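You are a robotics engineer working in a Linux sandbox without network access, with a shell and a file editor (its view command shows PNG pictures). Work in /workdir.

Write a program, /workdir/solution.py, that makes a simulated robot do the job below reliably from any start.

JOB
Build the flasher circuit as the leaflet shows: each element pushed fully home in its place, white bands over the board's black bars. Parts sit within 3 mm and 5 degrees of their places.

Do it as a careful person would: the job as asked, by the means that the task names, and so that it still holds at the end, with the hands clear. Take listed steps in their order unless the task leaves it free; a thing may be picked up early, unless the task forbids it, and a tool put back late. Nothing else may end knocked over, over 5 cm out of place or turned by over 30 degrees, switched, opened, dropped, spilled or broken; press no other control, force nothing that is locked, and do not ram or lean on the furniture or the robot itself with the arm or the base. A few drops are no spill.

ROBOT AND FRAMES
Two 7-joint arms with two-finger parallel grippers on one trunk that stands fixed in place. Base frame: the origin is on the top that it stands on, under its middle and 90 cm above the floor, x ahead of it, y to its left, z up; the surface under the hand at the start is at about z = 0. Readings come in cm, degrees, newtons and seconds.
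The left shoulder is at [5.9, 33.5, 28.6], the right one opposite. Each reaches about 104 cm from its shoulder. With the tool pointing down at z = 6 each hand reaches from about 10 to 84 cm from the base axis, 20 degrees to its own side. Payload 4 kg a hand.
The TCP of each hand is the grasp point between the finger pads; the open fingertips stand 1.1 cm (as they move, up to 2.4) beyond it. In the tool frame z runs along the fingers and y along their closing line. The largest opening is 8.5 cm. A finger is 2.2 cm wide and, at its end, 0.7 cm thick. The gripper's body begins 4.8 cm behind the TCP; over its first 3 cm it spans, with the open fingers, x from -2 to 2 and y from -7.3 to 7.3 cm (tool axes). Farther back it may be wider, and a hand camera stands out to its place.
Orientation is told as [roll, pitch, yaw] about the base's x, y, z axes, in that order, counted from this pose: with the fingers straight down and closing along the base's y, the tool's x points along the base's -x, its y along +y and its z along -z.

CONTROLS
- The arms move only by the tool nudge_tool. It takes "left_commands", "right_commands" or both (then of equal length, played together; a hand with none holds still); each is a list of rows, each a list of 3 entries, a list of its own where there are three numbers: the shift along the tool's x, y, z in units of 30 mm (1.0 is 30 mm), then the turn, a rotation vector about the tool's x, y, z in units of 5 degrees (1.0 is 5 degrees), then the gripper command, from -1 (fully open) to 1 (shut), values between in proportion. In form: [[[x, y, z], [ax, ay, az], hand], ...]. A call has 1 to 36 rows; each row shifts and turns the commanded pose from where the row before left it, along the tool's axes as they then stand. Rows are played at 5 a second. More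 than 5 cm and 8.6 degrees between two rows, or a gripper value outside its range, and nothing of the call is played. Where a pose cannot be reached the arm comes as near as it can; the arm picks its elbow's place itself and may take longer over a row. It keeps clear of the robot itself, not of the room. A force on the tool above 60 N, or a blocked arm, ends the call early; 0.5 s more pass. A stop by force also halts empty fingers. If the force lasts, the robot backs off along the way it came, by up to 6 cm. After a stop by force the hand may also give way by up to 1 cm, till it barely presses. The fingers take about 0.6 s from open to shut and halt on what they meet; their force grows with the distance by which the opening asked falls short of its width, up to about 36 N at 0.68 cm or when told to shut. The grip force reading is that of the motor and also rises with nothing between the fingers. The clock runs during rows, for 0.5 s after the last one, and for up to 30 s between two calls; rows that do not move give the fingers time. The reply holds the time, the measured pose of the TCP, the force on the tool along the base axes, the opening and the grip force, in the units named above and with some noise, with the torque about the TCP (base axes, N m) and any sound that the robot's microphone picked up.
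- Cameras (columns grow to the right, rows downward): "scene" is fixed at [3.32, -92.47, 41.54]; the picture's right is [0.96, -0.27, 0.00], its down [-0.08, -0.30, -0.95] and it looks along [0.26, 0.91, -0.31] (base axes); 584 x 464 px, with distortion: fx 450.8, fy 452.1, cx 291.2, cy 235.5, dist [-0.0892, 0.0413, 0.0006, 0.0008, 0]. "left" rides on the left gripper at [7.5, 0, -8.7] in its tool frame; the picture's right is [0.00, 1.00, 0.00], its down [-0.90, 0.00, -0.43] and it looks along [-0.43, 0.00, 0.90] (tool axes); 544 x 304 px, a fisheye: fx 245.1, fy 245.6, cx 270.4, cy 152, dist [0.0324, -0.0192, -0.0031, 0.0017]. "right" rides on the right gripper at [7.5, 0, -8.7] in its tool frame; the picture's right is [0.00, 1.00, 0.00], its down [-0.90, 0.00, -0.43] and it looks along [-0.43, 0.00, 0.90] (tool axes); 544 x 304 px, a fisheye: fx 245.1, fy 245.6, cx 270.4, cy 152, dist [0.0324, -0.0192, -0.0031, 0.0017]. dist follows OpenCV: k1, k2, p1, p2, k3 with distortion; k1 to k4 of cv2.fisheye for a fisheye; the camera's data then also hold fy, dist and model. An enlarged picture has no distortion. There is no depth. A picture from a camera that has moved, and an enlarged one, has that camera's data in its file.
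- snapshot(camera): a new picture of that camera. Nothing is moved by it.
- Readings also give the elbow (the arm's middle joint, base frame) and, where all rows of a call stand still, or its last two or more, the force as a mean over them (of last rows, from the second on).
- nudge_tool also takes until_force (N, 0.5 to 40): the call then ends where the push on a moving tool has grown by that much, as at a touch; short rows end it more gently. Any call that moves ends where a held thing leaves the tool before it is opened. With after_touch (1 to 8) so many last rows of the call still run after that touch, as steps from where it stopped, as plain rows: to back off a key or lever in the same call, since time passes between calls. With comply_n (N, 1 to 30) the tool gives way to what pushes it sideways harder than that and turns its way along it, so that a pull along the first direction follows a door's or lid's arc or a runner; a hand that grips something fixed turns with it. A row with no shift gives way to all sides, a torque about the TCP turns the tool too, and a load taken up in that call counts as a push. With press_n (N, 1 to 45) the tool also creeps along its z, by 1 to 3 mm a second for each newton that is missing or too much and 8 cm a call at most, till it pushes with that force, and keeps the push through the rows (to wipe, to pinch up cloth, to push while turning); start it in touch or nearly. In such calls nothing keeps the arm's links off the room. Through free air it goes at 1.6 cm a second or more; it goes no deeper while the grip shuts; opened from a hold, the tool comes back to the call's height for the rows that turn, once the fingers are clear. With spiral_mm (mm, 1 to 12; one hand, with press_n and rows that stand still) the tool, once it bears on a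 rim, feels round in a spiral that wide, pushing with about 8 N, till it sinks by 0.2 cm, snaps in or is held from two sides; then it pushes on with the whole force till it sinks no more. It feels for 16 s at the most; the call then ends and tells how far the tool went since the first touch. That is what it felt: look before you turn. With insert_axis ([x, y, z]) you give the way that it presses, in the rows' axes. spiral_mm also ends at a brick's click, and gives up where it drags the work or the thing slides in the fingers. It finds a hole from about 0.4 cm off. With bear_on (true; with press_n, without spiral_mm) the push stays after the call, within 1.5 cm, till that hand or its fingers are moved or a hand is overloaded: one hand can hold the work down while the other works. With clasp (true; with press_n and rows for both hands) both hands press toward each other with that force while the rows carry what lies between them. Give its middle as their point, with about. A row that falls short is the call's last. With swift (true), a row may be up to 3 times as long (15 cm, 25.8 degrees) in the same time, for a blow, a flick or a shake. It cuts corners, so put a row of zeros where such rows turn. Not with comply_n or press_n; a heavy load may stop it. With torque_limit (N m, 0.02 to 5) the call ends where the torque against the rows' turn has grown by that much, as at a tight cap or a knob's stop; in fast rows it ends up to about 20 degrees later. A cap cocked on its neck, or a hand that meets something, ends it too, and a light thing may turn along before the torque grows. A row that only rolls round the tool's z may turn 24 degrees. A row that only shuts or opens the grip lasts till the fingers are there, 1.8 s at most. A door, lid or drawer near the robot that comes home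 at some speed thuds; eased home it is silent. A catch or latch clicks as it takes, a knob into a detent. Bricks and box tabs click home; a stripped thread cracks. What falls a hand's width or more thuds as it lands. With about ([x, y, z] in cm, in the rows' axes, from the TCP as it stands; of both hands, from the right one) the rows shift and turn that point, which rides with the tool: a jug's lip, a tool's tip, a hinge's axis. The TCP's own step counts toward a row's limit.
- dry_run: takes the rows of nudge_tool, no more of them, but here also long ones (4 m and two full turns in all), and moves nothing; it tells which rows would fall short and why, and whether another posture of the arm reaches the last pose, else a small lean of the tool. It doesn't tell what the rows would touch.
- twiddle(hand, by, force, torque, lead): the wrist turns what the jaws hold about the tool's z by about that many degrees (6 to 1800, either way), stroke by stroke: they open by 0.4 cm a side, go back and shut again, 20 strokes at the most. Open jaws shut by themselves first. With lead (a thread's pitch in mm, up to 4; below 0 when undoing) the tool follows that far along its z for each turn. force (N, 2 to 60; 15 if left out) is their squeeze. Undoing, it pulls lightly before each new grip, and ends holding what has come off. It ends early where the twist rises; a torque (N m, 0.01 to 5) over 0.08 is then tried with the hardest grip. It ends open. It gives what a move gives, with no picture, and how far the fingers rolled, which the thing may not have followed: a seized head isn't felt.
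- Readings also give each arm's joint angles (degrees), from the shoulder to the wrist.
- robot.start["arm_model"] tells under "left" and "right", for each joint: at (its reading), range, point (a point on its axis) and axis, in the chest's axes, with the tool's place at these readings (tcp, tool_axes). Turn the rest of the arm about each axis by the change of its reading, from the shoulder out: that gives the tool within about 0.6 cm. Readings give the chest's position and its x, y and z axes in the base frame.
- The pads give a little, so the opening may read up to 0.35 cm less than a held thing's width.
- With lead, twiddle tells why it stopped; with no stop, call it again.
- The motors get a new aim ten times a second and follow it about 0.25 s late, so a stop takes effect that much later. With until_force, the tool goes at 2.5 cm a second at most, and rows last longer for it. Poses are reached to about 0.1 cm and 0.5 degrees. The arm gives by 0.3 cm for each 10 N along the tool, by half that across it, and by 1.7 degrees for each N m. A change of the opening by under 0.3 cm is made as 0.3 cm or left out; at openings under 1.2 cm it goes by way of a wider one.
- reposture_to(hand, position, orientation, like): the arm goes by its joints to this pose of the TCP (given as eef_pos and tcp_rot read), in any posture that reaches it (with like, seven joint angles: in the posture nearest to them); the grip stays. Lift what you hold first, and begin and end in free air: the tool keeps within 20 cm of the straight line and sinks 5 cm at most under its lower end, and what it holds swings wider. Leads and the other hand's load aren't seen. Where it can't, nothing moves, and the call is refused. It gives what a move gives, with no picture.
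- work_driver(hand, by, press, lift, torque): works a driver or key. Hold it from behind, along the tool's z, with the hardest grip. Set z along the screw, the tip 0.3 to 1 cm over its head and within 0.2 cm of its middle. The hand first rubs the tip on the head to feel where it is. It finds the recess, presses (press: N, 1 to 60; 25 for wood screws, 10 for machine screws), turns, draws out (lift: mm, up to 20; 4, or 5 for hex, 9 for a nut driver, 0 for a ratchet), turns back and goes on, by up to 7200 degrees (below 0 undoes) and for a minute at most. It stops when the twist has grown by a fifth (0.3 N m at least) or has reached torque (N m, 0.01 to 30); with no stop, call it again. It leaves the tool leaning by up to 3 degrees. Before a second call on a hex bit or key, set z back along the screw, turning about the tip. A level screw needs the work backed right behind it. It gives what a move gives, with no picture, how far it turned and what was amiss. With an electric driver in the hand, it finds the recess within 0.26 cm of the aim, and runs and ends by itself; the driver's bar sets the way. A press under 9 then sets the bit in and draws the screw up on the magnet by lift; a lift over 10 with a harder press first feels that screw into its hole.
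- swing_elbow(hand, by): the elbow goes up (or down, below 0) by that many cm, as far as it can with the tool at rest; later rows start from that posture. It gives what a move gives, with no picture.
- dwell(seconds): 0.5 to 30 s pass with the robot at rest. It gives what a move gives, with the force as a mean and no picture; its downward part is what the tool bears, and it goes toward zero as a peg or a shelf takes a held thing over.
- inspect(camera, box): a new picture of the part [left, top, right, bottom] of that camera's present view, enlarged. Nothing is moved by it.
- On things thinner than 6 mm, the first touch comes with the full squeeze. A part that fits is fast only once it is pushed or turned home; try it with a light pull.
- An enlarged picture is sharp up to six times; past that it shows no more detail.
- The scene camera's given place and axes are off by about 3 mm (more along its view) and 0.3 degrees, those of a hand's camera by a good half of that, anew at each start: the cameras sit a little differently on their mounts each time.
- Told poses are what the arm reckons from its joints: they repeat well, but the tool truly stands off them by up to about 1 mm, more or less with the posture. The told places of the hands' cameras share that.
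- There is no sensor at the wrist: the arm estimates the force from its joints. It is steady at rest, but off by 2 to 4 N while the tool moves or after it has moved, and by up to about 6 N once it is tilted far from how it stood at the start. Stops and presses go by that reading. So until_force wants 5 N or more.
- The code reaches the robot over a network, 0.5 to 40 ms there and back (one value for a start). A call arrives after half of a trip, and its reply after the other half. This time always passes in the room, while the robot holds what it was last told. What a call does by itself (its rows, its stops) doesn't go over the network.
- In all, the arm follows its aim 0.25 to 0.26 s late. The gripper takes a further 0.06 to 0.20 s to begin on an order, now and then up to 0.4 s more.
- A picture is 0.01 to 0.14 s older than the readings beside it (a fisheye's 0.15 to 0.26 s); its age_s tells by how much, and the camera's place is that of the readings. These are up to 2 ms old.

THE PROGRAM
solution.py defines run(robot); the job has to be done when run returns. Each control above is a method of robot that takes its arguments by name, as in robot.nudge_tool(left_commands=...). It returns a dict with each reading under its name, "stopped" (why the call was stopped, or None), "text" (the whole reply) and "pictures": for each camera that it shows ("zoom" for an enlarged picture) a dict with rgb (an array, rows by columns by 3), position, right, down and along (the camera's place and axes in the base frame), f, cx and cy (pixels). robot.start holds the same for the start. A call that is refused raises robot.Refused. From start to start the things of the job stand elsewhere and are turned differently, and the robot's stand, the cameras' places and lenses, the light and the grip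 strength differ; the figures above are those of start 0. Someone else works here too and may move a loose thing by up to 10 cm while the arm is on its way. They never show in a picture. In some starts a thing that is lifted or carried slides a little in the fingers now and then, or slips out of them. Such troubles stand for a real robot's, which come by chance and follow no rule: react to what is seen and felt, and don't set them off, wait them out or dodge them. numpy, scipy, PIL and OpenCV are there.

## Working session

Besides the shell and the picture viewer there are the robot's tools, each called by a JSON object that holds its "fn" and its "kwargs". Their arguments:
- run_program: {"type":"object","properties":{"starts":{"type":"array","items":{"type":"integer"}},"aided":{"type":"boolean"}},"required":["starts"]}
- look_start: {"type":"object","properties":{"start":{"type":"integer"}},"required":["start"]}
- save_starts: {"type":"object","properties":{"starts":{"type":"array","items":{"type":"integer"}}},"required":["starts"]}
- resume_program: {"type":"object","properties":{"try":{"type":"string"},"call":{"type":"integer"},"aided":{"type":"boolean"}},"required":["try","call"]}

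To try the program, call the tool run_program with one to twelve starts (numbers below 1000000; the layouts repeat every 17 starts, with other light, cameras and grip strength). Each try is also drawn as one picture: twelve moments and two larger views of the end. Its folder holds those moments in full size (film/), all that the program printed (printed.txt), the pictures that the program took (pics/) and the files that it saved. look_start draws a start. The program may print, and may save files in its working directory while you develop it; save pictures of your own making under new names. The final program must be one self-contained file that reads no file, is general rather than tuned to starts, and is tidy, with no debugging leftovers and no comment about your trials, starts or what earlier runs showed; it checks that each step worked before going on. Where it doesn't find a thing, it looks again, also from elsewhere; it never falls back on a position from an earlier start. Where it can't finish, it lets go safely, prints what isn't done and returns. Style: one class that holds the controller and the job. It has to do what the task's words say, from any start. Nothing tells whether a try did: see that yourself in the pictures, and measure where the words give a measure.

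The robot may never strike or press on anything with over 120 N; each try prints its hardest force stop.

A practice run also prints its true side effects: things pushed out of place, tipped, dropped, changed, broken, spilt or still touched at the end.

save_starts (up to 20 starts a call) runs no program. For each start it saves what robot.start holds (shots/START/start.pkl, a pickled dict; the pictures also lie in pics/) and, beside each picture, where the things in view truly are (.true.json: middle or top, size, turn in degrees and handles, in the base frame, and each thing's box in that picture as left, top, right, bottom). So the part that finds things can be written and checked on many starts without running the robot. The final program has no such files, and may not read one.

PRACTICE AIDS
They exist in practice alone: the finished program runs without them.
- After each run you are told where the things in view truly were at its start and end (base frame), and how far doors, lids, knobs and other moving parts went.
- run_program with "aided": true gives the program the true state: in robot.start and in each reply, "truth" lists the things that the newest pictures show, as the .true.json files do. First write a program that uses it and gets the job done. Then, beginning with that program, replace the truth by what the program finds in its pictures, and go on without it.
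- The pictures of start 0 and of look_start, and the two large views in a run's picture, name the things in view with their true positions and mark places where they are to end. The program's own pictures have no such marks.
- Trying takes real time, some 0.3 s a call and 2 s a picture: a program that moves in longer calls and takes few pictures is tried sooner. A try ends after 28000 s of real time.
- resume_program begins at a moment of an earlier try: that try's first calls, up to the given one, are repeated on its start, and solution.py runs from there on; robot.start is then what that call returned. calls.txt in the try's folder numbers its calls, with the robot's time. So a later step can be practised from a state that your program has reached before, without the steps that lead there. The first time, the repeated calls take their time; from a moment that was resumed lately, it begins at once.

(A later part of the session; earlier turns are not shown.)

{"fn": "run_program", "kwargs": {"starts": [38,59,60,63,64,65,66,51,52,56,57,58], "aided": true}}

```text
start 38: the program ran to its end; ended at 1643 s after 894 calls; force stops 0; side effects: none; picture: runs/015_start38/film.png
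truly, at the start (base frame, cm): plug-in transistor middle [20.8, 26.3, 2.0], turned 176.0 degrees; plug-in transistor middle [59.7, -36.8, 2.0], turned -93.0 degrees; plug-in capacitor middle [35.2, 29.0, 0.9], turned -42.0 degrees; plug-in capacitor middle [18.7, -24.9, 0.9], turned -105.0 degrees; yellow resistor middle [60.3, 22.4, 0.9], turned 152.0 degrees; yellow resistor middle [31.2, -36.6, 0.9], turned 82.0 degrees; blue resistor middle [13.1, 4.9, 0.9], turned 108.0 degrees; blue resistor middle [50.1, -21.1, 0.9], turned -148.0 degrees; red lamp module middle [18.2, -11.6, 0.9], turned -74.0 degrees; green lamp module middle [5.7, -19.7, 0.9], turned -33.0 degrees; bridging plug middle [38.0, -36.6, 0.9], turned -1.0 degrees; bridging plug middle [11.3, -10.9, 0.9], turned 101.0 degrees; bridging plug middle [17.6, 12.8, 0.9], turned -17.0 degrees; plug-in fuse middle [53.1, 25.2, 0.9], turned 31.0 degrees; plug-in diode middle [21.6, -30.8, 0.9], turned -168.0 degrees; plug-in switch middle [50.3, 1.5, 0.9], turned 121.0 degrees
truly, at the end (base frame, cm): plug-in transistor middle [29.5, 1.4, 3.0], turned -91.0 degrees; plug-in transistor middle [29.3, -18.8, 3.0], turned -91.0 degrees; plug-in capacitor middle [33.5, -15.7, 3.0], turned 89.0 degrees; plug-in capacitor middle [33.6, -3.7, 3.0], turned -91.0 degrees; yellow resistor middle [36.3, -19.8, 3.0], turned -1.0 degrees; yellow resistor middle [36.5, 0.4, 3.0], turned 179.0 degrees; blue resistor middle [40.8, -7.6, 3.0], turned -1.0 degrees; blue resistor middle [40.8, -12.0, 3.0], turned -1.0 degrees; red lamp module middle [40.9, 0.4, 3.3], turned 179.0 degrees; green lamp module middle [40.7, -19.8, 3.4], turned 179.0 degrees; bridging plug middle [30.2, -7.5, 2.7], turned -1.0 degrees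; bridging plug middle [30.2, -11.9, 2.7], turned 179.0 degrees; bridging plug middle [25.7, 4.3, 2.7], turned 89.0 degrees; plug-in fuse middle [32.2, 6.6, 3.0], turned 179.0 degrees; plug-in diode middle [36.5, 6.6, 3.0], turned -1.0 degrees; plug-in switch middle [41.0, 6.5, 3.0], turned 179.0 degrees

start 59: the program ran to its end; ended at 1606 s after 887 calls; force stops 0; side effects: none; picture: runs/015_start59/film.png
truly, at the start (base frame, cm): plug-in transistor middle [39.1, 50.3, 2.0], turned 166.0 degrees; plug-in transistor middle [43.6, -17.1, 1.9], turned -14.0 degrees; plug-in capacitor middle [48.4, 11.5, 0.9], turned -7.0 degrees; plug-in capacitor middle [58.6, -19.0, 0.9], turned 142.0 degrees; yellow resistor middle [54.9, 47.2, 0.9], turned -100.0 degrees; yellow resistor middle [48.9, -0.9, 0.9], turned 92.0 degrees; blue resistor middle [53.3, 40.5, 0.9], turned -33.0 degrees; blue resistor middle [11.9, -3.2, 0.9], turned -102.0 degrees; red lamp module middle [49.1, 22.3, 0.9], turned -94.0 degrees; green lamp module middle [34.5, -16.8, 0.9], turned -97.0 degrees; bridging plug middle [14.1, 11.0, 0.9], turned -159.0 degrees; bridging plug middle [11.7, -11.2, 0.9], turned 134.0 degrees; bridging plug middle [21.7, 34.3, 0.9], turned -82.0 degrees; plug-in fuse middle [15.5, 36.8, 0.9], turned -17.0 degrees; plug-in diode middle [39.3, -7.1, 2.5], turned 0.0 degrees; plug-in switch middle [32.7, 50.0, 0.9], turned 78.0 degrees
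truly, at the end (base frame, cm): plug-in transistor middle [29.7, 21.5, 3.0], turned -90.0 degrees; plug-in transistor middle [29.7, 1.3, 3.0], turned -90.0 degrees; plug-in capacitor middle [33.9, 4.4, 3.0], turned 90.0 degrees; plug-in capacitor middle [33.9, 16.4, 3.0], turned -90.0 degrees; yellow resistor middle [36.7, 20.5, 3.0], turned -180.0 degrees; yellow resistor middle [36.6, 0.3, 3.0], turned -180.0 degrees; blue resistor middle [41.1, 8.2, 3.0], turned -180.0 degrees; blue resistor middle [41.1, 12.6, 3.0], turned 0.0 degrees; red lamp module middle [41.1, 20.5, 3.3], turned -180.0 degrees; green lamp module middle [41.1, 0.3, 3.3], turned -180.0 degrees; bridging plug middle [30.5, 8.2, 2.7], turned 0.0 degrees; bridging plug middle [25.9, 24.3, 2.7], turned 90.0 degrees; bridging plug middle [30.5, 12.6, 2.7], turned 0.0 degrees; plug-in fuse middle [32.3, 26.7, 3.1], turned 0.0 degrees; plug-in diode middle [36.7, 26.7, 3.0], turned 0.0 degrees; plug-in switch middle [41.1, 26.7, 3.0], turned -180.0 degrees

start 60: the program ran to its end; ended at 1792 s after 970 calls; force stops 0; side effects: none; picture: runs/015_start60/film.png
truly, at the start (base frame, cm): plug-in transistor middle [51.5, 12.3, 1.8], turned 89.0 degrees; plug-in transistor middle [54.4, -33.3, 2.0], turned 96.0 degrees; plug-in capacitor middle [14.3, 3.9, 0.9], turned 66.0 degrees; plug-in capacitor middle [49.6, -20.3, 0.9], turned 62.0 degrees; yellow resistor middle [40.2, 30.0, 0.9], turned 33.0 degrees; yellow resistor middle [16.2, -10.9, 0.9], turned -83.0 degrees; blue resistor middle [21.0, 7.8, 0.9], turned -63.0 degrees; blue resistor middle [41.8, -37.0, 0.9], turned -166.0 degrees; red lamp module middle [56.7, 25.3, 0.9], turned 173.0 degrees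; green lamp module middle [17.9, -36.6, 0.9], turned 32.0 degrees; bridging plug middle [17.3, -27.4, 0.9], turned -61.0 degrees; bridging plug middle [15.0, -17.8, 0.9], turned -116.0 degrees; bridging plug middle [14.3, 24.1, 0.9], turned -144.0 degrees; plug-in fuse middle [18.2, -5.1, 0.9], turned -101.0 degrees; plug-in diode middle [49.1, -10.2, 0.9], turned 146.0 degrees; plug-in switch middle [27.7, 31.2, 0.9], turned 107.0 degrees
truly, at the end (base frame, cm): plug-in transistor middle [29.7, 1.5, 3.0], turned -90.0 degrees; plug-in transistor middle [29.6, -18.7, 3.0], turned -90.0 degrees; plug-in capacitor middle [33.9, -15.6, 3.0], turned 90.0 degrees; plug-in capacitor middle [33.9, -3.6, 3.1], turned -90.0 degrees; yellow resistor middle [36.7, -19.6, 3.0], turned 0.0 degrees; yellow resistor middle [36.7, 0.6, 3.0], turned 180.0 degrees; blue resistor middle [41.0, -11.8, 3.0], turned 0.0 degrees; blue resistor middle [41.1, -7.4, 3.0], turned 0.0 degrees; red lamp module middle [41.1, 0.5, 3.3], turned 180.0 degrees; green lamp module middle [41.1, -19.7, 3.3], turned 180.0 degrees; bridging plug middle [30.5, -11.8, 2.7], turned 180.0 degrees; bridging plug middle [30.5, -7.4, 2.7], turned 180.0 degrees; bridging plug middle [25.9, 4.3, 2.7], turned 90.0 degrees; plug-in fuse middle [32.3, 6.7, 3.0], turned 180.0 degrees; plug-in diode middle [36.7, 6.7, 3.0], turned 0.0 degrees; plug-in switch middle [41.1, 6.7, 3.0], turned 180.0 degrees

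start 63: the program ran to its end; ended at 1544 s after 828 calls; force stops 0; side effects: none; picture: runs/015_start63/film.png
truly, at the start (base frame, cm): plug-in transistor middle [47.1, 42.8, 2.3], turned 48.0 degrees; plug-in transistor middle [47.8, -13.5, 2.5], turned -1.0 degrees; plug-in capacitor middle [57.6, 42.9, 0.9], turned 179.0 degrees; plug-in capacitor middle [53.2, -12.6, 0.9], turned 47.0 degrees; yellow resistor middle [26.6, 45.8, 0.9], turned -31.0 degrees; yellow resistor middle [49.6, 6.7, 0.9], turned -118.0 degrees; blue resistor middle [7.1, 19.0, 0.9], turned 92.0 degrees; blue resistor middle [18.1, 20.8, 0.9], turned 2.0 degrees; red lamp module middle [37.6, 45.6, 0.9], turned -137.0 degrees; green lamp module middle [10.1, -10.3, 0.9], turned -152.0 degrees; bridging plug middle [16.5, -7.7, 0.9], turned 101.0 degrees; bridging plug middle [41.6, -13.4, 2.2], turned -1.0 degrees; bridging plug middle [49.7, 15.5, 0.9], turned 103.0 degrees; plug-in fuse middle [15.3, 41.8, 0.9], turned -87.0 degrees; plug-in diode middle [48.9, -0.5, 0.9], turned 61.0 degrees; plug-in switch middle [31.6, 44.3, 0.9], turned 33.0 degrees
truly, at the end (base frame, cm): plug-in transistor middle [29.5, 21.4, 3.0], turned -90.0 degrees; plug-in transistor middle [29.6, 1.2, 3.0], turned -90.0 degrees; plug-in capacitor middle [33.7, 16.3, 3.1], turned -90.0 degrees; plug-in capacitor middle [33.8, 4.3, 3.0], turned 90.0 degrees; yellow resistor middle [36.5, 20.4, 3.0], turned -180.0 degrees; yellow resistor middle [36.6, 0.2, 3.0], turned -180.0 degrees; blue resistor middle [41.0, 8.1, 3.0], turned 0.0 degrees; blue resistor middle [41.0, 12.5, 3.0], turned -180.0 degrees; red lamp module middle [40.9, 20.4, 3.3], turned -180.0 degrees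; green lamp module middle [41.0, 0.2, 3.3], turned -180.0 degrees; bridging plug middle [25.7, 24.2, 2.7], turned 90.0 degrees; bridging plug middle [30.3, 12.5, 2.7], turned 0.0 degrees; bridging plug middle [30.4, 8.1, 2.7], turned -180.0 degrees; plug-in fuse middle [32.1, 26.6, 3.1], turned -180.0 degrees; plug-in diode middle [36.5, 26.6, 3.0], turned 0.0 degrees; plug-in switch middle [40.9, 26.6, 3.0], turned -180.0 degrees

start 64: the program ran to its end; ended at 1813 s after 981 calls; force stops 0; side effects: none; picture: runs/015_start64/film.png
truly, at the start (base frame, cm): plug-in transistor middle [23.3, 32.3, 2.0], turned -56.0 degrees; plug-in transistor middle [13.6, -19.0, 1.8], turned 38.0 degrees; plug-in capacitor middle [11.8, 24.6, 0.9], turned 71.0 degrees; plug-in capacitor middle [22.9, -31.9, 0.9], turned -9.0 degrees; yellow resistor middle [7.8, 14.9, 0.9], turned -74.0 degrees; yellow resistor middle [45.4, -4.8, 0.9], turned 101.0 degrees; blue resistor middle [11.8, 2.0, 0.9], turned -13.0 degrees; blue resistor middle [47.3, -25.5, 0.9], turned -2.0 degrees; red lamp module middle [12.0, -7.7, 0.9], turned 3.0 degrees; green lamp module middle [54.5, -30.0, 0.9], turned 152.0 degrees; bridging plug middle [45.0, -13.5, 0.9], turned 101.0 degrees; bridging plug middle [31.8, -31.3, 0.9], turned 70.0 degrees; bridging plug middle [42.7, 32.9, 0.9], turned -32.0 degrees; plug-in fuse middle [14.6, 8.8, 0.9], turned 107.0 degrees; plug-in diode middle [44.2, 2.1, 0.9], turned 142.0 degrees; plug-in switch middle [44.5, 13.3, 0.9], turned -28.0 degrees
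truly, at the end (base frame, cm): plug-in transistor middle [24.7, 6.5, 3.0], turned -90.0 degrees; plug-in transistor middle [24.7, -13.7, 3.0], turned -90.0 degrees; plug-in capacitor middle [28.9, 1.4, 3.3], turned -90.0 degrees; plug-in capacitor middle [28.9, -10.6, 3.0], turned 90.0 degrees; yellow resistor middle [31.7, 5.5, 3.0], turned 0.0 degrees; yellow resistor middle [31.7, -14.7, 3.0], turned 180.0 degrees; blue resistor middle [36.1, -6.8, 3.0], turned 0.0 degrees; blue resistor middle [36.1, -2.4, 3.0], turned 180.0 degrees; red lamp module middle [36.1, 5.5, 3.3], turned 180.0 degrees; green lamp module middle [36.1, -14.7, 3.3], turned 180.0 degrees; bridging plug middle [20.9, 9.3, 2.7], turned 90.0 degrees; bridging plug middle [25.5, -6.8, 2.7], turned 180.0 degrees; bridging plug middle [25.5, -2.4, 2.7], turned 180.0 degrees; plug-in fuse middle [27.3, 11.7, 3.0], turned 0.0 degrees; plug-in diode middle [31.7, 11.7, 3.0], turned 0.0 degrees; plug-in switch middle [36.1, 11.7, 3.0], turned 0.0 degrees

start 65: the program ran to its end; ended at 1682 s after 949 calls; force stops 0; side effects: none; picture: runs/015_start65/film.png
truly, at the start (base frame, cm): plug-in transistor middle [19.6, 39.7, 2.0], turned 76.0 degrees; plug-in transistor middle [49.6, 13.8, 2.0], turned 128.0 degrees; plug-in capacitor middle [34.6, 49.9, 0.9], turned 172.0 degrees; plug-in capacitor middle [10.8, 12.0, 0.9], turned -108.0 degrees; yellow resistor middle [12.3, 23.1, 0.9], turned -124.0 degrees; yellow resistor middle [55.0, -13.2, 0.9], turned -68.0 degrees; blue resistor middle [48.8, 46.5, 0.9], turned -90.0 degrees; blue resistor middle [13.5, -9.0, 0.9], turned -160.0 degrees; red lamp module middle [48.9, 21.1, 0.9], turned -126.0 degrees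; green lamp module middle [49.2, -2.5, 0.9], turned 50.0 degrees; bridging plug middle [41.1, -17.2, 0.9], turned -155.0 degrees; bridging plug middle [37.7, -3.8, 1.4], turned 0.0 degrees; bridging plug middle [19.4, 8.0, 0.9], turned 145.0 degrees; plug-in fuse middle [18.9, 26.8, 0.9], turned 75.0 degrees; plug-in diode middle [48.4, 4.1, 0.9], turned -89.0 degrees; plug-in switch middle [48.8, 30.0, 0.9], turned 82.0 degrees
truly, at the end (base frame, cm): plug-in transistor middle [29.6, 1.3, 3.0], turned -90.0 degrees; plug-in transistor middle [29.7, 21.5, 3.0], turned -90.0 degrees; plug-in capacitor middle [33.8, 16.4, 3.1], turned -90.0 degrees; plug-in capacitor middle [33.8, 4.4, 3.0], turned 90.0 degrees; yellow resistor middle [36.7, 20.5, 3.0], turned 180.0 degrees; yellow resistor middle [36.6, 0.3, 3.0], turned 180.0 degrees; blue resistor middle [41.0, 12.6, 3.0], turned 0.0 degrees; blue resistor middle [41.0, 8.2, 3.0], turned 180.0 degrees; red lamp module middle [41.1, 20.5, 3.3], turned 180.0 degrees; green lamp module middle [41.0, 0.3, 3.3], turned 180.0 degrees; bridging plug middle [30.5, 12.6, 2.7], turned 0.0 degrees; bridging plug middle [25.9, 24.3, 2.7], turned -90.0 degrees; bridging plug middle [30.5, 8.2, 2.7], turned 0.0 degrees; plug-in fuse middle [32.3, 26.7, 3.0], turned 0.0 degrees; plug-in diode middle [36.7, 26.7, 3.0], turned 0.0 degrees; plug-in switch middle [41.1, 26.7, 3.0], turned 180.0 degrees

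start 66: the program ran to its end; ended at 1577 s after 869 calls; force stops 0; side effects: none; picture: runs/015_start66/film.png
truly, at the start (base frame, cm): plug-in transistor middle [54.5, 24.7, 2.0], turned 28.0 degrees; plug-in transistor middle [27.2, -37.1, 2.2], turned -161.0 degrees; plug-in capacitor middle [51.0, 11.6, 0.9], turned -25.0 degrees; plug-in capacitor middle [15.2, -11.6, 0.9], turned -101.0 degrees; yellow resistor middle [34.2, 24.2, 0.9], turned -101.0 degrees; yellow resistor middle [49.7, -3.9, 0.9], turned 119.0 degrees; blue resistor middle [14.6, 0.1, 0.9], turned -173.0 degrees; blue resistor middle [35.2, -36.9, 0.9], turned -21.0 degrees; red lamp module middle [28.9, 30.2, 0.9], turned 44.0 degrees; green lamp module middle [19.4, -18.6, 0.9], turned -22.0 degrees; bridging plug middle [52.5, -31.6, 0.9], turned -87.0 degrees; bridging plug middle [50.9, -23.3, 0.9], turned -88.0 degrees; bridging plug middle [20.1, 4.4, 0.9], turned 108.0 degrees; plug-in fuse middle [16.4, 12.1, 0.9], turned -40.0 degrees; plug-in diode middle [38.2, -26.9, 2.5], turned -1.0 degrees; plug-in switch middle [42.2, 27.3, 0.9], turned -113.0 degrees
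truly, at the end (base frame, cm): plug-in transistor middle [29.7, 1.5, 3.0], turned -90.0 degrees; plug-in transistor middle [29.7, -18.7, 3.0], turned -90.0 degrees; plug-in capacitor middle [33.9, -15.6, 3.0], turned 90.0 degrees; plug-in capacitor middle [33.9, -3.6, 3.0], turned -90.0 degrees; yellow resistor middle [36.7, -19.7, 3.0], turned 0.0 degrees; yellow resistor middle [36.7, 0.5, 3.0], turned 180.0 degrees; blue resistor middle [41.1, -11.8, 3.0], turned 0.0 degrees; blue resistor middle [41.1, -7.4, 3.0], turned 0.0 degrees; red lamp module middle [41.1, 0.5, 3.3], turned 180.0 degrees; green lamp module middle [41.1, -19.7, 3.3], turned 180.0 degrees; bridging plug middle [25.9, 4.3, 2.7], turned 90.0 degrees; bridging plug middle [30.5, -7.4, 2.7], turned 0.0 degrees; bridging plug middle [30.5, -11.8, 2.7], turned 0.0 degrees; plug-in fuse middle [32.3, 6.7, 3.0], turned 0.0 degrees; plug-in diode middle [36.7, 6.7, 3.0], turned 0.0 degrees; plug-in switch middle [41.1, 6.7, 3.0], turned 180.0 degrees

start 51: the program ran to its end; ended at 1716 s after 945 calls; force stops 0; side effects: none; picture: runs/015_start51/film.png
truly, at the start (base frame, cm): plug-in transistor middle [42.3, 24.6, 2.0], turned -122.0 degrees; plug-in transistor middle [58.7, -33.3, 2.0], turned 161.0 degrees; plug-in capacitor middle [18.4, 28.4, 0.9], turned -51.0 degrees; plug-in capacitor middle [39.0, -36.5, 0.9], turned -82.0 degrees; yellow resistor middle [16.9, 7.2, 0.9], turned -44.0 degrees; yellow resistor middle [48.1, -37.6, 0.9], turned -136.0 degrees; blue resistor middle [54.8, 23.0, 0.9], turned 91.0 degrees; blue resistor middle [17.9, -12.7, 0.9], turned 60.0 degrees; red lamp module middle [16.5, -5.3, 0.9], turned 171.0 degrees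; green lamp module middle [16.1, -21.2, 0.9], turned -131.0 degrees; bridging plug middle [24.0, -34.1, 2.2], turned 131.0 degrees; bridging plug middle [49.4, -8.0, 0.9], turned -38.0 degrees; bridging plug middle [9.6, 15.7, 0.9], turned 46.0 degrees; plug-in fuse middle [36.6, 28.3, 0.9], turned -96.0 degrees; plug-in diode middle [51.4, -26.2, 0.9], turned -79.0 degrees; plug-in switch middle [28.5, 30.7, 0.9], turned 22.0 degrees
truly, at the end (base frame, cm): plug-in transistor middle [29.5, 1.5, 3.0], turned -90.0 degrees; plug-in transistor middle [29.4, -18.7, 3.0], turned -90.0 degrees; plug-in capacitor middle [33.7, -3.7, 3.0], turned -90.0 degrees; plug-in capacitor middle [33.6, -15.7, 3.0], turned 90.0 degrees; yellow resistor middle [36.4, -19.7, 3.0], turned 0.0 degrees; yellow resistor middle [36.5, 0.5, 3.0], turned 180.0 degrees; blue resistor middle [40.9, -11.9, 3.0], turned 0.0 degrees; blue resistor middle [40.9, -7.5, 3.0], turned 180.0 degrees; red lamp module middle [40.9, 0.4, 3.3], turned 180.0 degrees; green lamp module middle [40.8, -19.8, 3.5], turned 180.0 degrees; bridging plug middle [30.3, -7.5, 2.7], turned 180.0 degrees; bridging plug middle [30.3, -11.9, 2.7], turned 0.0 degrees; bridging plug middle [25.7, 4.3, 2.7], turned 90.0 degrees; plug-in fuse middle [32.2, 6.7, 3.0], turned 180.0 degrees; plug-in diode middle [36.6, 6.6, 3.0], turned 0.0 degrees; plug-in switch middle [40.9, 6.6, 3.0], turned 0.0 degrees

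start 52: the program ran to its end; ended at 1689 s after 912 calls; force stops 0; side effects: none; picture: runs/015_start52/film.png
truly, at the start (base frame, cm): plug-in transistor middle [57.7, 22.1, 2.0], turned -31.0 degrees; plug-in transistor middle [46.0, -33.4, 2.5], turned 4.0 degrees; plug-in capacitor middle [28.4, 31.7, 0.9], turned -154.0 degrees; plug-in capacitor middle [49.0, -19.3, 0.9], turned 104.0 degrees; yellow resistor middle [49.9, -7.9, 0.9], turned -52.0 degrees; yellow resistor middle [57.2, -36.6, 0.9], turned -165.0 degrees; blue resistor middle [15.6, -2.5, 0.9], turned -106.0 degrees; blue resistor middle [19.7, -9.7, 0.9], turned -2.0 degrees; red lamp module middle [14.4, 24.9, 0.9], turned 100.0 degrees; green lamp module middle [11.0, -14.7, 0.9], turned -52.0 degrees; bridging plug middle [20.7, -21.6, 0.9], turned -107.0 degrees; bridging plug middle [39.8, -33.9, 2.2], turned 4.0 degrees; bridging plug middle [15.4, 3.7, 0.9], turned 28.0 degrees; plug-in fuse middle [48.7, 27.7, 0.9], turned -89.0 degrees; plug-in diode middle [11.5, -22.4, 0.9], turned -84.0 degrees; plug-in switch middle [48.9, 0.9, 0.9], turned -6.0 degrees
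truly, at the end (base frame, cm): plug-in transistor middle [29.6, -18.7, 3.0], turned -90.0 degrees; plug-in transistor middle [29.7, 1.5, 3.0], turned -90.0 degrees; plug-in capacitor middle [33.8, -15.6, 3.1], turned 90.0 degrees; plug-in capacitor middle [33.9, -3.6, 3.0], turned -90.0 degrees; yellow resistor middle [36.6, -19.6, 3.0], turned 0.0 degrees; yellow resistor middle [36.7, 0.6, 3.0], turned 0.0 degrees; blue resistor middle [41.1, -11.8, 3.0], turned 180.0 degrees; blue resistor middle [41.1, -7.4, 3.0], turned 180.0 degrees; red lamp module middle [41.1, 0.5, 3.3], turned 180.0 degrees; green lamp module middle [41.0, -19.7, 3.3], turned 180.0 degrees; bridging plug middle [25.9, 4.4, 2.7], turned 90.0 degrees; bridging plug middle [30.5, -7.4, 2.7], turned 0.0 degrees; bridging plug middle [30.5, -11.8, 2.7], turned 180.0 degrees; plug-in fuse middle [32.3, 6.7, 3.0], turned 180.0 degrees; plug-in diode middle [36.7, 6.7, 3.0], turned 0.0 degrees; plug-in switch middle [41.1, 6.7, 3.0], turned 180.0 degrees

start 56: the program ran to its end; ended at 1699 s after 919 calls; force stops 0; side effects: none; picture: runs/015_start56/film.png
truly, at the start (base frame, cm): plug-in transistor middle [45.5, 34.3, 2.5], turned 0.0 degrees; plug-in transistor middle [56.3, -16.6, 2.0], turned 93.0 degrees; plug-in capacitor middle [39.5, 39.1, 0.9], turned 160.0 degrees; plug-in capacitor middle [29.6, -21.7, 0.9], turned -173.0 degrees; yellow resistor middle [11.7, 24.8, 0.9], turned 26.0 degrees; yellow resistor middle [48.7, 17.1, 0.9], turned 119.0 degrees; blue resistor middle [14.7, 31.3, 0.9], turned 85.0 degrees; blue resistor middle [50.7, 1.1, 0.9], turned -94.0 degrees; red lamp module middle [38.5, 47.2, 0.9], turned -136.0 degrees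; green lamp module middle [17.6, -20.3, 0.9], turned -74.0 degrees; bridging plug middle [16.4, 3.0, 0.9], turned -63.0 degrees; bridging plug middle [44.9, -22.2, 0.9], turned -172.0 degrees; bridging plug middle [32.4, 39.7, 0.9], turned -36.0 degrees; plug-in fuse middle [50.3, 23.8, 0.9], turned 174.0 degrees; plug-in diode middle [50.2, -4.4, 0.9], turned -81.0 degrees; plug-in switch middle [57.0, 39.8, 0.9], turned 108.0 degrees
truly, at the end (base frame, cm): plug-in transistor middle [29.6, 16.5, 4.4], turned -90.0 degrees; plug-in transistor middle [29.7, -3.7, 3.0], turned -90.0 degrees; plug-in capacitor middle [33.9, 11.4, 3.0], turned -90.0 degrees; plug-in capacitor middle [33.9, -0.6, 3.0], turned 90.0 degrees; yellow resistor middle [36.7, -4.7, 3.0], turned 0.0 degrees; yellow resistor middle [36.7, 15.5, 3.0], turned 0.0 degrees; blue resistor middle [41.1, 7.6, 3.0], turned 0.0 degrees; blue resistor middle [41.1, 3.2, 3.0], turned 180.0 degrees; red lamp module middle [41.1, 15.5, 3.3], turned 180.0 degrees; green lamp module middle [41.1, -4.7, 3.3], turned 180.0 degrees; bridging plug middle [30.5, 7.6, 2.7], turned 0.0 degrees; bridging plug middle [25.9, 19.3, 2.7], turned -90.0 degrees; bridging plug middle [30.5, 3.2, 2.7], turned 180.0 degrees; plug-in fuse middle [32.3, 21.7, 3.0], turned 0.0 degrees; plug-in diode middle [36.7, 21.7, 3.0], turned 0.0 degrees; plug-in switch middle [41.1, 21.7, 3.0], turned 180.0 degrees

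start 57: the program ran to its end; ended at 1851 s after 969 calls; force stops 0; side effects: none; picture: runs/015_start57/film.png
truly, at the start (base frame, cm): plug-in transistor middle [45.0, 46.6, 2.0], turned -74.0 degrees; plug-in transistor middle [45.5, -12.3, 2.5], turned 0.0 degrees; plug-in capacitor middle [50.2, 14.0, 0.9], turned 6.0 degrees; plug-in capacitor middle [49.7, 4.7, 0.9], turned -116.0 degrees; yellow resistor middle [52.6, 38.7, 0.9], turned -170.0 degrees; yellow resistor middle [37.4, -16.6, 0.9], turned 93.0 degrees; blue resistor middle [16.9, 25.4, 0.9], turned -133.0 degrees; blue resistor middle [57.2, -16.4, 0.9], turned -102.0 degrees; red lamp module middle [17.7, 41.7, 0.9], turned -72.0 degrees; green lamp module middle [12.7, -10.4, 0.9], turned 164.0 degrees; bridging plug middle [15.2, 0.0, 0.9], turned -76.0 degrees; bridging plug middle [19.6, 11.0, 0.9], turned 179.0 degrees; bridging plug middle [53.3, 44.9, 0.9], turned 80.0 degrees; plug-in fuse middle [34.5, 47.3, 0.9], turned -101.0 degrees; plug-in diode middle [12.0, 6.8, 0.9], turned -77.0 degrees; plug-in switch middle [49.4, 28.7, 0.9], turned 79.0 degrees
truly, at the end (base frame, cm): plug-in transistor middle [29.7, 21.5, 3.0], turned -90.0 degrees; plug-in transistor middle [29.5, 1.3, 3.0], turned -90.0 degrees; plug-in capacitor middle [33.8, 4.4, 3.0], turned 90.0 degrees; plug-in capacitor middle [33.8, 16.4, 3.0], turned -90.0 degrees; yellow resistor middle [36.5, 0.3, 3.0], turned 180.0 degrees; yellow resistor middle [36.7, 20.5, 3.0], turned 180.0 degrees; blue resistor middle [41.0, 8.2, 3.0], turned 0.0 degrees; blue resistor middle [41.0, 12.6, 3.0], turned 180.0 degrees; red lamp module middle [41.1, 20.5, 3.3], turned 180.0 degrees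; green lamp module middle [41.0, 0.3, 3.3], turned 180.0 degrees; bridging plug middle [25.9, 24.4, 2.7], turned -90.0 degrees; bridging plug middle [30.4, 12.6, 2.7], turned 0.0 degrees; bridging plug middle [30.4, 8.2, 2.7], turned 180.0 degrees; plug-in fuse middle [32.3, 26.7, 3.0], turned 180.0 degrees; plug-in diode middle [36.7, 26.7, 3.0], turned 0.0 degrees; plug-in switch middle [41.1, 26.7, 3.0], turned 180.0 degrees

start 58: the program ran to its end; ended at 1619 s after 873 calls; force stops 0; side effects: none; picture: runs/015_start58/film.png
truly, at the start (base frame, cm): plug-in transistor middle [23.2, 28.5, 2.0], turned -68.0 degrees; plug-in transistor middle [45.5, -32.3, 2.5], turned 0.0 degrees; plug-in capacitor middle [54.4, 24.6, 0.9], turned 106.0 degrees; plug-in capacitor middle [17.2, -33.3, 0.9], turned 143.0 degrees; yellow resistor middle [19.7, 21.8, 0.9], turned 13.0 degrees; yellow resistor middle [19.6, -5.7, 0.9], turned 27.0 degrees; blue resistor middle [49.0, -4.3, 0.9], turned 83.0 degrees; blue resistor middle [37.1, -37.2, 0.9], turned -2.0 degrees; red lamp module middle [12.5, 9.4, 0.9], turned -151.0 degrees; green lamp module middle [49.7, -20.4, 0.9], turned 65.0 degrees; bridging plug middle [11.4, -11.4, 0.9], turned 52.0 degrees; bridging plug middle [54.9, -33.9, 0.9], turned 28.0 degrees; bridging plug middle [37.6, 27.4, 0.9], turned -49.0 degrees; plug-in fuse middle [13.3, -5.3, 0.9], turned 95.0 degrees; plug-in diode middle [49.7, -12.8, 0.9], turned 19.0 degrees; plug-in switch middle [17.1, 1.4, 0.9], turned -64.0 degrees
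truly, at the end (base frame, cm): plug-in transistor middle [29.7, -18.7, 3.0], turned -90.0 degrees; plug-in transistor middle [29.7, 1.5, 3.0], turned -90.0 degrees; plug-in capacitor middle [33.9, -3.6, 3.0], turned -90.0 degrees; plug-in capacitor middle [33.9, -15.6, 3.0], turned 90.0 degrees; yellow resistor middle [36.7, -19.7, 3.0], turned 0.0 degrees; yellow resistor middle [36.7, 0.5, 3.0], turned -180.0 degrees; blue resistor middle [41.1, -7.4, 3.0], turned 0.0 degrees; blue resistor middle [41.1, -11.8, 3.0], turned 0.0 degrees; red lamp module middle [41.1, 0.6, 3.3], turned -180.0 degrees; green lamp module middle [41.1, -19.6, 3.3], turned -180.0 degrees; bridging plug middle [25.9, 4.3, 2.7], turned 90.0 degrees; bridging plug middle [30.5, -11.8, 2.7], turned 0.0 degrees; bridging plug middle [30.5, -7.4, 2.7], turned -180.0 degrees; plug-in fuse middle [32.3, 6.7, 3.0], turned -180.0 degrees; plug-in diode middle [36.6, 6.7, 3.0], turned 0.0 degrees; plug-in switch middle [41.0, 6.7, 3.0], turned 0.0 degrees
```

```bash
cd /workdir; ls runs | tail -15; cat dev/show.sh; wc -l dev/p*.py
```

```text
014_start47
014_start48
014_start49
015_start38
015_start51
015_start52
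015_start56
015_start57
015_start58
015_start59
015_start60
015_start63
015_start64
015_start65
015_start66
show () 
{ 
    awk -v a=$2 -v b=$3 '($1=="@"||$1=="#") && $2>=a && $2<=b' 014_start$1/log.txt | grep -v inspect | sed 's/head pan, tilt: \[[^]]*\]//; s/the commanded pose is now the measured one//; s/the force on the tool changed by as much as was asked for/FORCE/' | cut -c1-${4:-210};
    echo
}
ev () 
{ 
    awk -v a=$2 -v b=$3 '($1=="@") && $2>=a && $2<=b' 014_start$1/log.txt | cut -c1-${4:-170};
    echo
}
   203 dev/p0_head.py
   355 dev/p1_arm.py
   217 dev/p2_board.py
    93 dev/p3_colour.py
   232 dev/p4_fit.py
   216 dev/p5_scene.py
   394 dev/p6_grasp.py
   243 dev/p7_job.py
  1953 total
```

```bash
cd /workdir; cat dev/p7_job.py
```

```text
    # ---- plugging in ----

    def seats(self, place):
        """The poses in which an element may sit home in a place."""
        seat = self.board @ place.frame @ shift(z=HALF[place.kind][2] + SOCKET_RIM)
        return [seat] if place.kind in KEYED else [seat, seat @ turn(z=np.pi)]

    def ways_in(self, hand, place, in_hand, back=(-2.0, 0, 0)):
        """How a hand can bring an element to its seats: the goal, a pose above it, the way down and postures."""
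        options = []
        for seat in self.seats(place):
            goal = seat @ inverse(in_hand)
            hover = shift(z=6.2) @ goal @ shift(*back)
            way = np.vstack([between(hover, shift(z=5.5) @ goal), between(shift(z=5.5) @ goal, goal, 2.0)])
            postures = self.postures(hand, hover, way)
            if len(postures):
                options.append((goal, hover, way, postures))
        return sorted(options, key=lambda option: self.strain(hand, option[3][:1])[0])

    def pluggers(self, place):
        """The hands that can reach a place with an element."""
        in_hand = inverse(self.hold(place.kind, 0))
        return [hand for hand in HANDS if self.ways_in(hand, place, in_hand)] or HANDS

    def hover_over(self, hand, place, back):
        """Carries an element to above its place, drawn back so that the camera sees the sockets."""
        part = self.held[hand]
        for goal, *route in self.ways_in(hand, place, part.in_hand, back):
            roomy = self.hand_clearance(shift(z=0.3) @ goal, part.width + 0.4, self.obstacles(goal[:3, 3], 25)) > 0
            if roomy and self.travel(hand, *route):
                return True
        return False

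    def socket_error(self, view, place):
        """How far from where they are expected a picture shows the marks at a place; None if it shows none."""
        marks = self.marks()
        marks, pixels = self.centre_marks(view, self.board, marks[length(marks - place.frame[:3, 3]) < 7])
        if not len(marks):
            return None
        errors = self.ground(view, pixels, BOARD[2]) - carry(self.board, marks)
        weights = 1 / (1 + length(marks - place.frame[:3, 3]) ** 2 / 4)
        weights /= 1 + (length(errors - errors[weights.argmax()]) / 0.1) ** 2
        return weights @ errors / weights.sum()

    def side_view(self, hand, point):
        """A picture of what a hand holds, taken by the other hand from low down on its own side."""
        other, views = OTHER[hand], []
        for bearing, rise in ((0, 0.45), (0.6, 0.45), (-0.6, 0.45), (0, 0.7), (0.9, 0.6)):
            way = np.array([np.sin(bearing), SIDE[other] * np.cos(bearing), 0]) * np.cos(rise) + UP * np.sin(rise)
            views = views or self.look(other, point + 28 * way, point, radius=4.2)
        self.park(other)
        return views

    def line_up(self, hand, place, attempt):
        """Measures the element in the fingers and the sockets under it. Gives the tool's pose for it to be home."""
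        part, goal, careful = self.held[hand], None, attempt > 0
        for back in np.roll([(-2.0, 0, 0), (-3.0, 2.0, 0), (-3.0, -2.0, 0), (-0.5, 0, 0)], -attempt, axis=0):
            if not self.hover_over(hand, place, back):
                goal = None
                continue
            point = (self.tool(hand) @ part.in_hand)[:3, 3]
            views = self.side_view(hand, point) if careful else []
            views.append(self.picture(hand, point + 0.3 * (self.seats(place)[0][:3, 3] - point), 5.4))
            seen, error = self.gauge(hand, views), self.socket_error(views[-1], place)
            if not seen or part.merit < FAIR.get(part.kind, 0.6) and not careful:
                careful = True
            elif error is not None:
                goals = [shift(*error) @ seat @ inverse(part.in_hand) for seat in self.seats(place)]
                goal = next((goal for goal in goals if angle_of(inverse(self.aim[hand]) @ goal) < 0.4), None)
                if goal is not None and part.turn_sure > 0.3:
                    break
        return goal

    def feel_in(self, hand, goal):
        """Lowers the pins gently, and feels round if they bear on the board. Tells whether they are in."""
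        self.play(hand, [shift(z=5.5) @ goal, shift(z=4.5) @ goal])
        if not self.line(hand, shift(z=PIN_LENGTH + 0.7) @ goal, step=0.5, until_force=TOUCH, rest=1):
            return False
        self.settle(hand, shift(z=PIN_LENGTH + 0.7) @ goal, rounds=2)
        self.line(hand, shift(z=-1.55) @ self.aim[hand], step=0.2, until_force=TOUCH)
        touched = self.tool(hand)[:3, 3]
        if self.holding(hand) and touched[2] - goal[2, 3] > 0.9:
            self.play(hand, [], rest=4, press_n=12, spiral_mm=4, insert_axis=(-self.tool(hand)[2, :3]).tolist())
        went = self.tool(hand)[:3, 3] - touched
        deep = self.tool(hand)[2, 3] - goal[2, 3] < 0.9
        return self.holding(hand) and length(went[:2]) < 0.5 and (deep or went[2] < -0.55)

    def push(self, hand, height):
        """Pushes straight down on what stops the tool at a height, then eases off. Tells whether it snapped."""
        deep = shift(z=height - 2.3 - self.aim[hand][2, 3]) @ self.aim[hand]
        self.line(hand, deep, step=0.25, until_force=float(PUSH - np.clip(self.force(hand)[2], 0, 25)))
        snapped = "snap" in self.state["text"]
        if length(self.force(hand)) > 12:
            self.line(hand, shift(z=self.tool(hand)[2, 3] - self.aim[hand][2, 3]) @ self.aim[hand], step=0.8)
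        return snapped

    def plug_in(self, hand, place):
        """Sets the pins into their sockets and pushes. Tells whether the element went in."""
        for attempt in range(3):
            goal = self.line_up(hand, place, attempt)
            if goal is None or not self.holding(hand):
                return False
            if self.feel_in(hand, goal):
                self.held[hand].snapped = ("snap" in self.state["text"]) | self.push(hand, goal[2, 3])
                self.leave(hand, place)
                return True
            self.line(hand, shift(z=goal[2, 3] + 5.5 - self.aim[hand][2, 3]) @ self.aim[hand], step=1.5)
        return False

    def leave(self, hand, place):
        """Lets go of an element that sits in its sockets and rises clear of it."""
        part, pose = self.held[hand], self.tool(hand) @ self.held[hand].in_hand
        part.pose = min(self.seats(place), key=lambda seat: angle_of(inverse(pose) @ seat))
        self.held[hand], part.seated, place.part = None, True, part
        self.parts.append(part)
        self.set_gap(hand, part.width + 0.6)
        self.line(hand, shift(z=3.5) @ self.aim[hand], step=1.0)
        self.set_gap(hand, 6.0)
        self.line(hand, shift(z=4.5) @ self.aim[hand], rest=2)

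    def judge(self, place, views):
        """What pictures tell of an element in its place: "home", "high", "turned" or "gone"."""
        part, seat = place.part, place.part.pose
        covers = [box for box in self.obstacles(seat[:3, 3], 15, part)[1:] if distance_to([box], seat[:3, 3]) > 0.3]
        patches = self.patches(views, part.kind, seat[:3, 3], covers, detail=28.0)
        if not patches:
            return "home" if part.snapped else "high"
        pose, part.merit = self.polish(patches, part.kind, shift(z=0.3) @ seat, (0.04, 0.04, 0.4, 0.01, 0.01, 0.01))
        part.height = pose[2, 3] - seat[2, 3]
        if part.merit < (0.45 if len(patches) > 1 else 0.6):
            return "gone"
        if angle_of(inverse(pose) @ self.orient(patches, part, pose, covers)) > 1 and part.kind in KEYED:
            return "turned"
        return "home" if part.height < (0.5 if part.snapped else 0.25) else "high"

    def press_home(self, place):
        """Presses on the top of an element with the shut fingertips."""
        part, options = place.part, []
        top = part.pose @ shift(0.5 * ("lamp" in part.kind), 0, HALF[part.kind][2] + self.tip(0))
        for hand in HANDS:
            self.park(hand)
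        for hand, spin in itertools.product(HANDS, np.arange(4) * np.pi / 2):
            goal = top @ turn(z=spin) @ pose_of(DOWN)
            postures = self.postures(hand, shift(z=5) @ goal, between(shift(z=5) @ goal, goal, 2.0))
            if len(postures) and self.held[hand] is None:
                options.append((self.strain(hand, postures[:1])[0], hand, goal, postures))
        for _, hand, goal, postures in sorted(options, key=lambda option: option[0]):
            if self.travel(hand, shift(z=5) @ goal, postures=postures):
                self.set_gap(hand, 0)
                if not self.line(hand, shift(z=-0.3) @ goal, step=0.3, until_force=TOUCH):
                    part.snapped |= self.push(hand, goal[2, 3]) or self.tool(hand)[2, 3] < goal[2, 3] + 0.2
                self.line(hand, shift(z=6.0) @ goal, step=1.5)
                self.set_gap(hand, 8.5)
                return

    def secure(self, place, views):
        """Checks an element in its place, presses it if it stands high and frees the place if it is wrong."""
        part, point = place.part, place.part.pose[:3, 3]
        verdict = self.judge(place, views)
        for presses_left in (2, 1, 0):
            if verdict != "home":
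                verdict = self.judge(place, self.look_round(point, 21.0, 5.0))
            if verdict != "high" or not presses_left:
                break
            self.press_home(place)
        if verdict != "home":
            place.part, part.seated = None, False
            self.search(point, 10.0)

    def check_board(self):
        """Looks at every element on the board once more."""
        for side in (-1, 1):
            places = [place for place in self.places if place.part is not None and side * place.frame[1, 3] > 0]
            views = self.look_round(self.spot(0, 7.5 * side, BOARD[2]), 24.0, 12.0) if places else []
            for place in places:
                self.secure(place, views)

    # ---- the job ----

    def loose(self, kind):
        """The loose elements of a kind, those on the board and those that have given no trouble first."""
        def trouble(part):
            on_board = distance_to([self.board_box()], part.pose[None, :3, 3] - 2.5 * UP)[0] < 0 and part.merit > 0.62
            return sum(length(miss[:2, 3] - part.pose[:2, 3]) < 3 for miss in self.misses) - 9 * on_board - 4 * part.merit

        return sorted((part for part in self.parts if part.kind == kind and not part.seated), key=trouble)

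    def clear_hands(self):
        """Empties both hands and takes them out of the way."""
        for hand in HANDS:
            self.get_rid(hand)
        for hand in HANDS:
            self.park(hand)

    def fill(self, place):
        """One go at a place: picks an element, turns it upright if need be and plugs it in."""
        part = self.loose(place.kind)[0]
        plan = self.pick(part, self.pluggers(place))
        if plan is None:
            return
        hand = OTHER[plan.hand] if plan.use == "pass" else plan.hand
        if plan.use == "move" or plan.use == "pass" and not self.hand_over(plan.hand):
            self.misses.append(plan.tool)
            self.park(OTHER[plan.hand])
        elif self.plug_in(hand, place):
            self.secure(place, [self.picture(hand, part.pose[:3, 3], 4.5)])
        elif self.holding(hand):
            self.park(hand)
            self.follow_board(OTHER[hand])
            self.park(OTHER[hand])
            self.get_rid(hand)
            self.search(self.seats(place)[0][:3, 3], 8.0)

    def work_on(self, place):
        """Has several goes at a place, and looks over the table when no element for it is known."""
        looks = 0
        for _ in range(GOES):
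            if place.part is not None:
                return
            self.clear_hands()
            if self.loose(place.kind):
                self.fill(place)
            elif looks < 2:
                self.look_over()
                looks += 1

    def build(self):
        """Does the job, and prints what is left undone."""
        if not self.survey():
            print("Not done: the board was not found, so nothing was built.")
            return
        for _ in range(3):
            for place in self.places:
                self.work_on(place)
            self.clear_hands()
            self.check_board()
            if all(place.part is not None for place in self.places):
                break
        self.clear_hands()
        for place in self.places:
            if place.part is None:
                print("Not done: the %s at (%.1f, %.1f) on the board." % (place.kind, *place.frame[:2, 3]))
```

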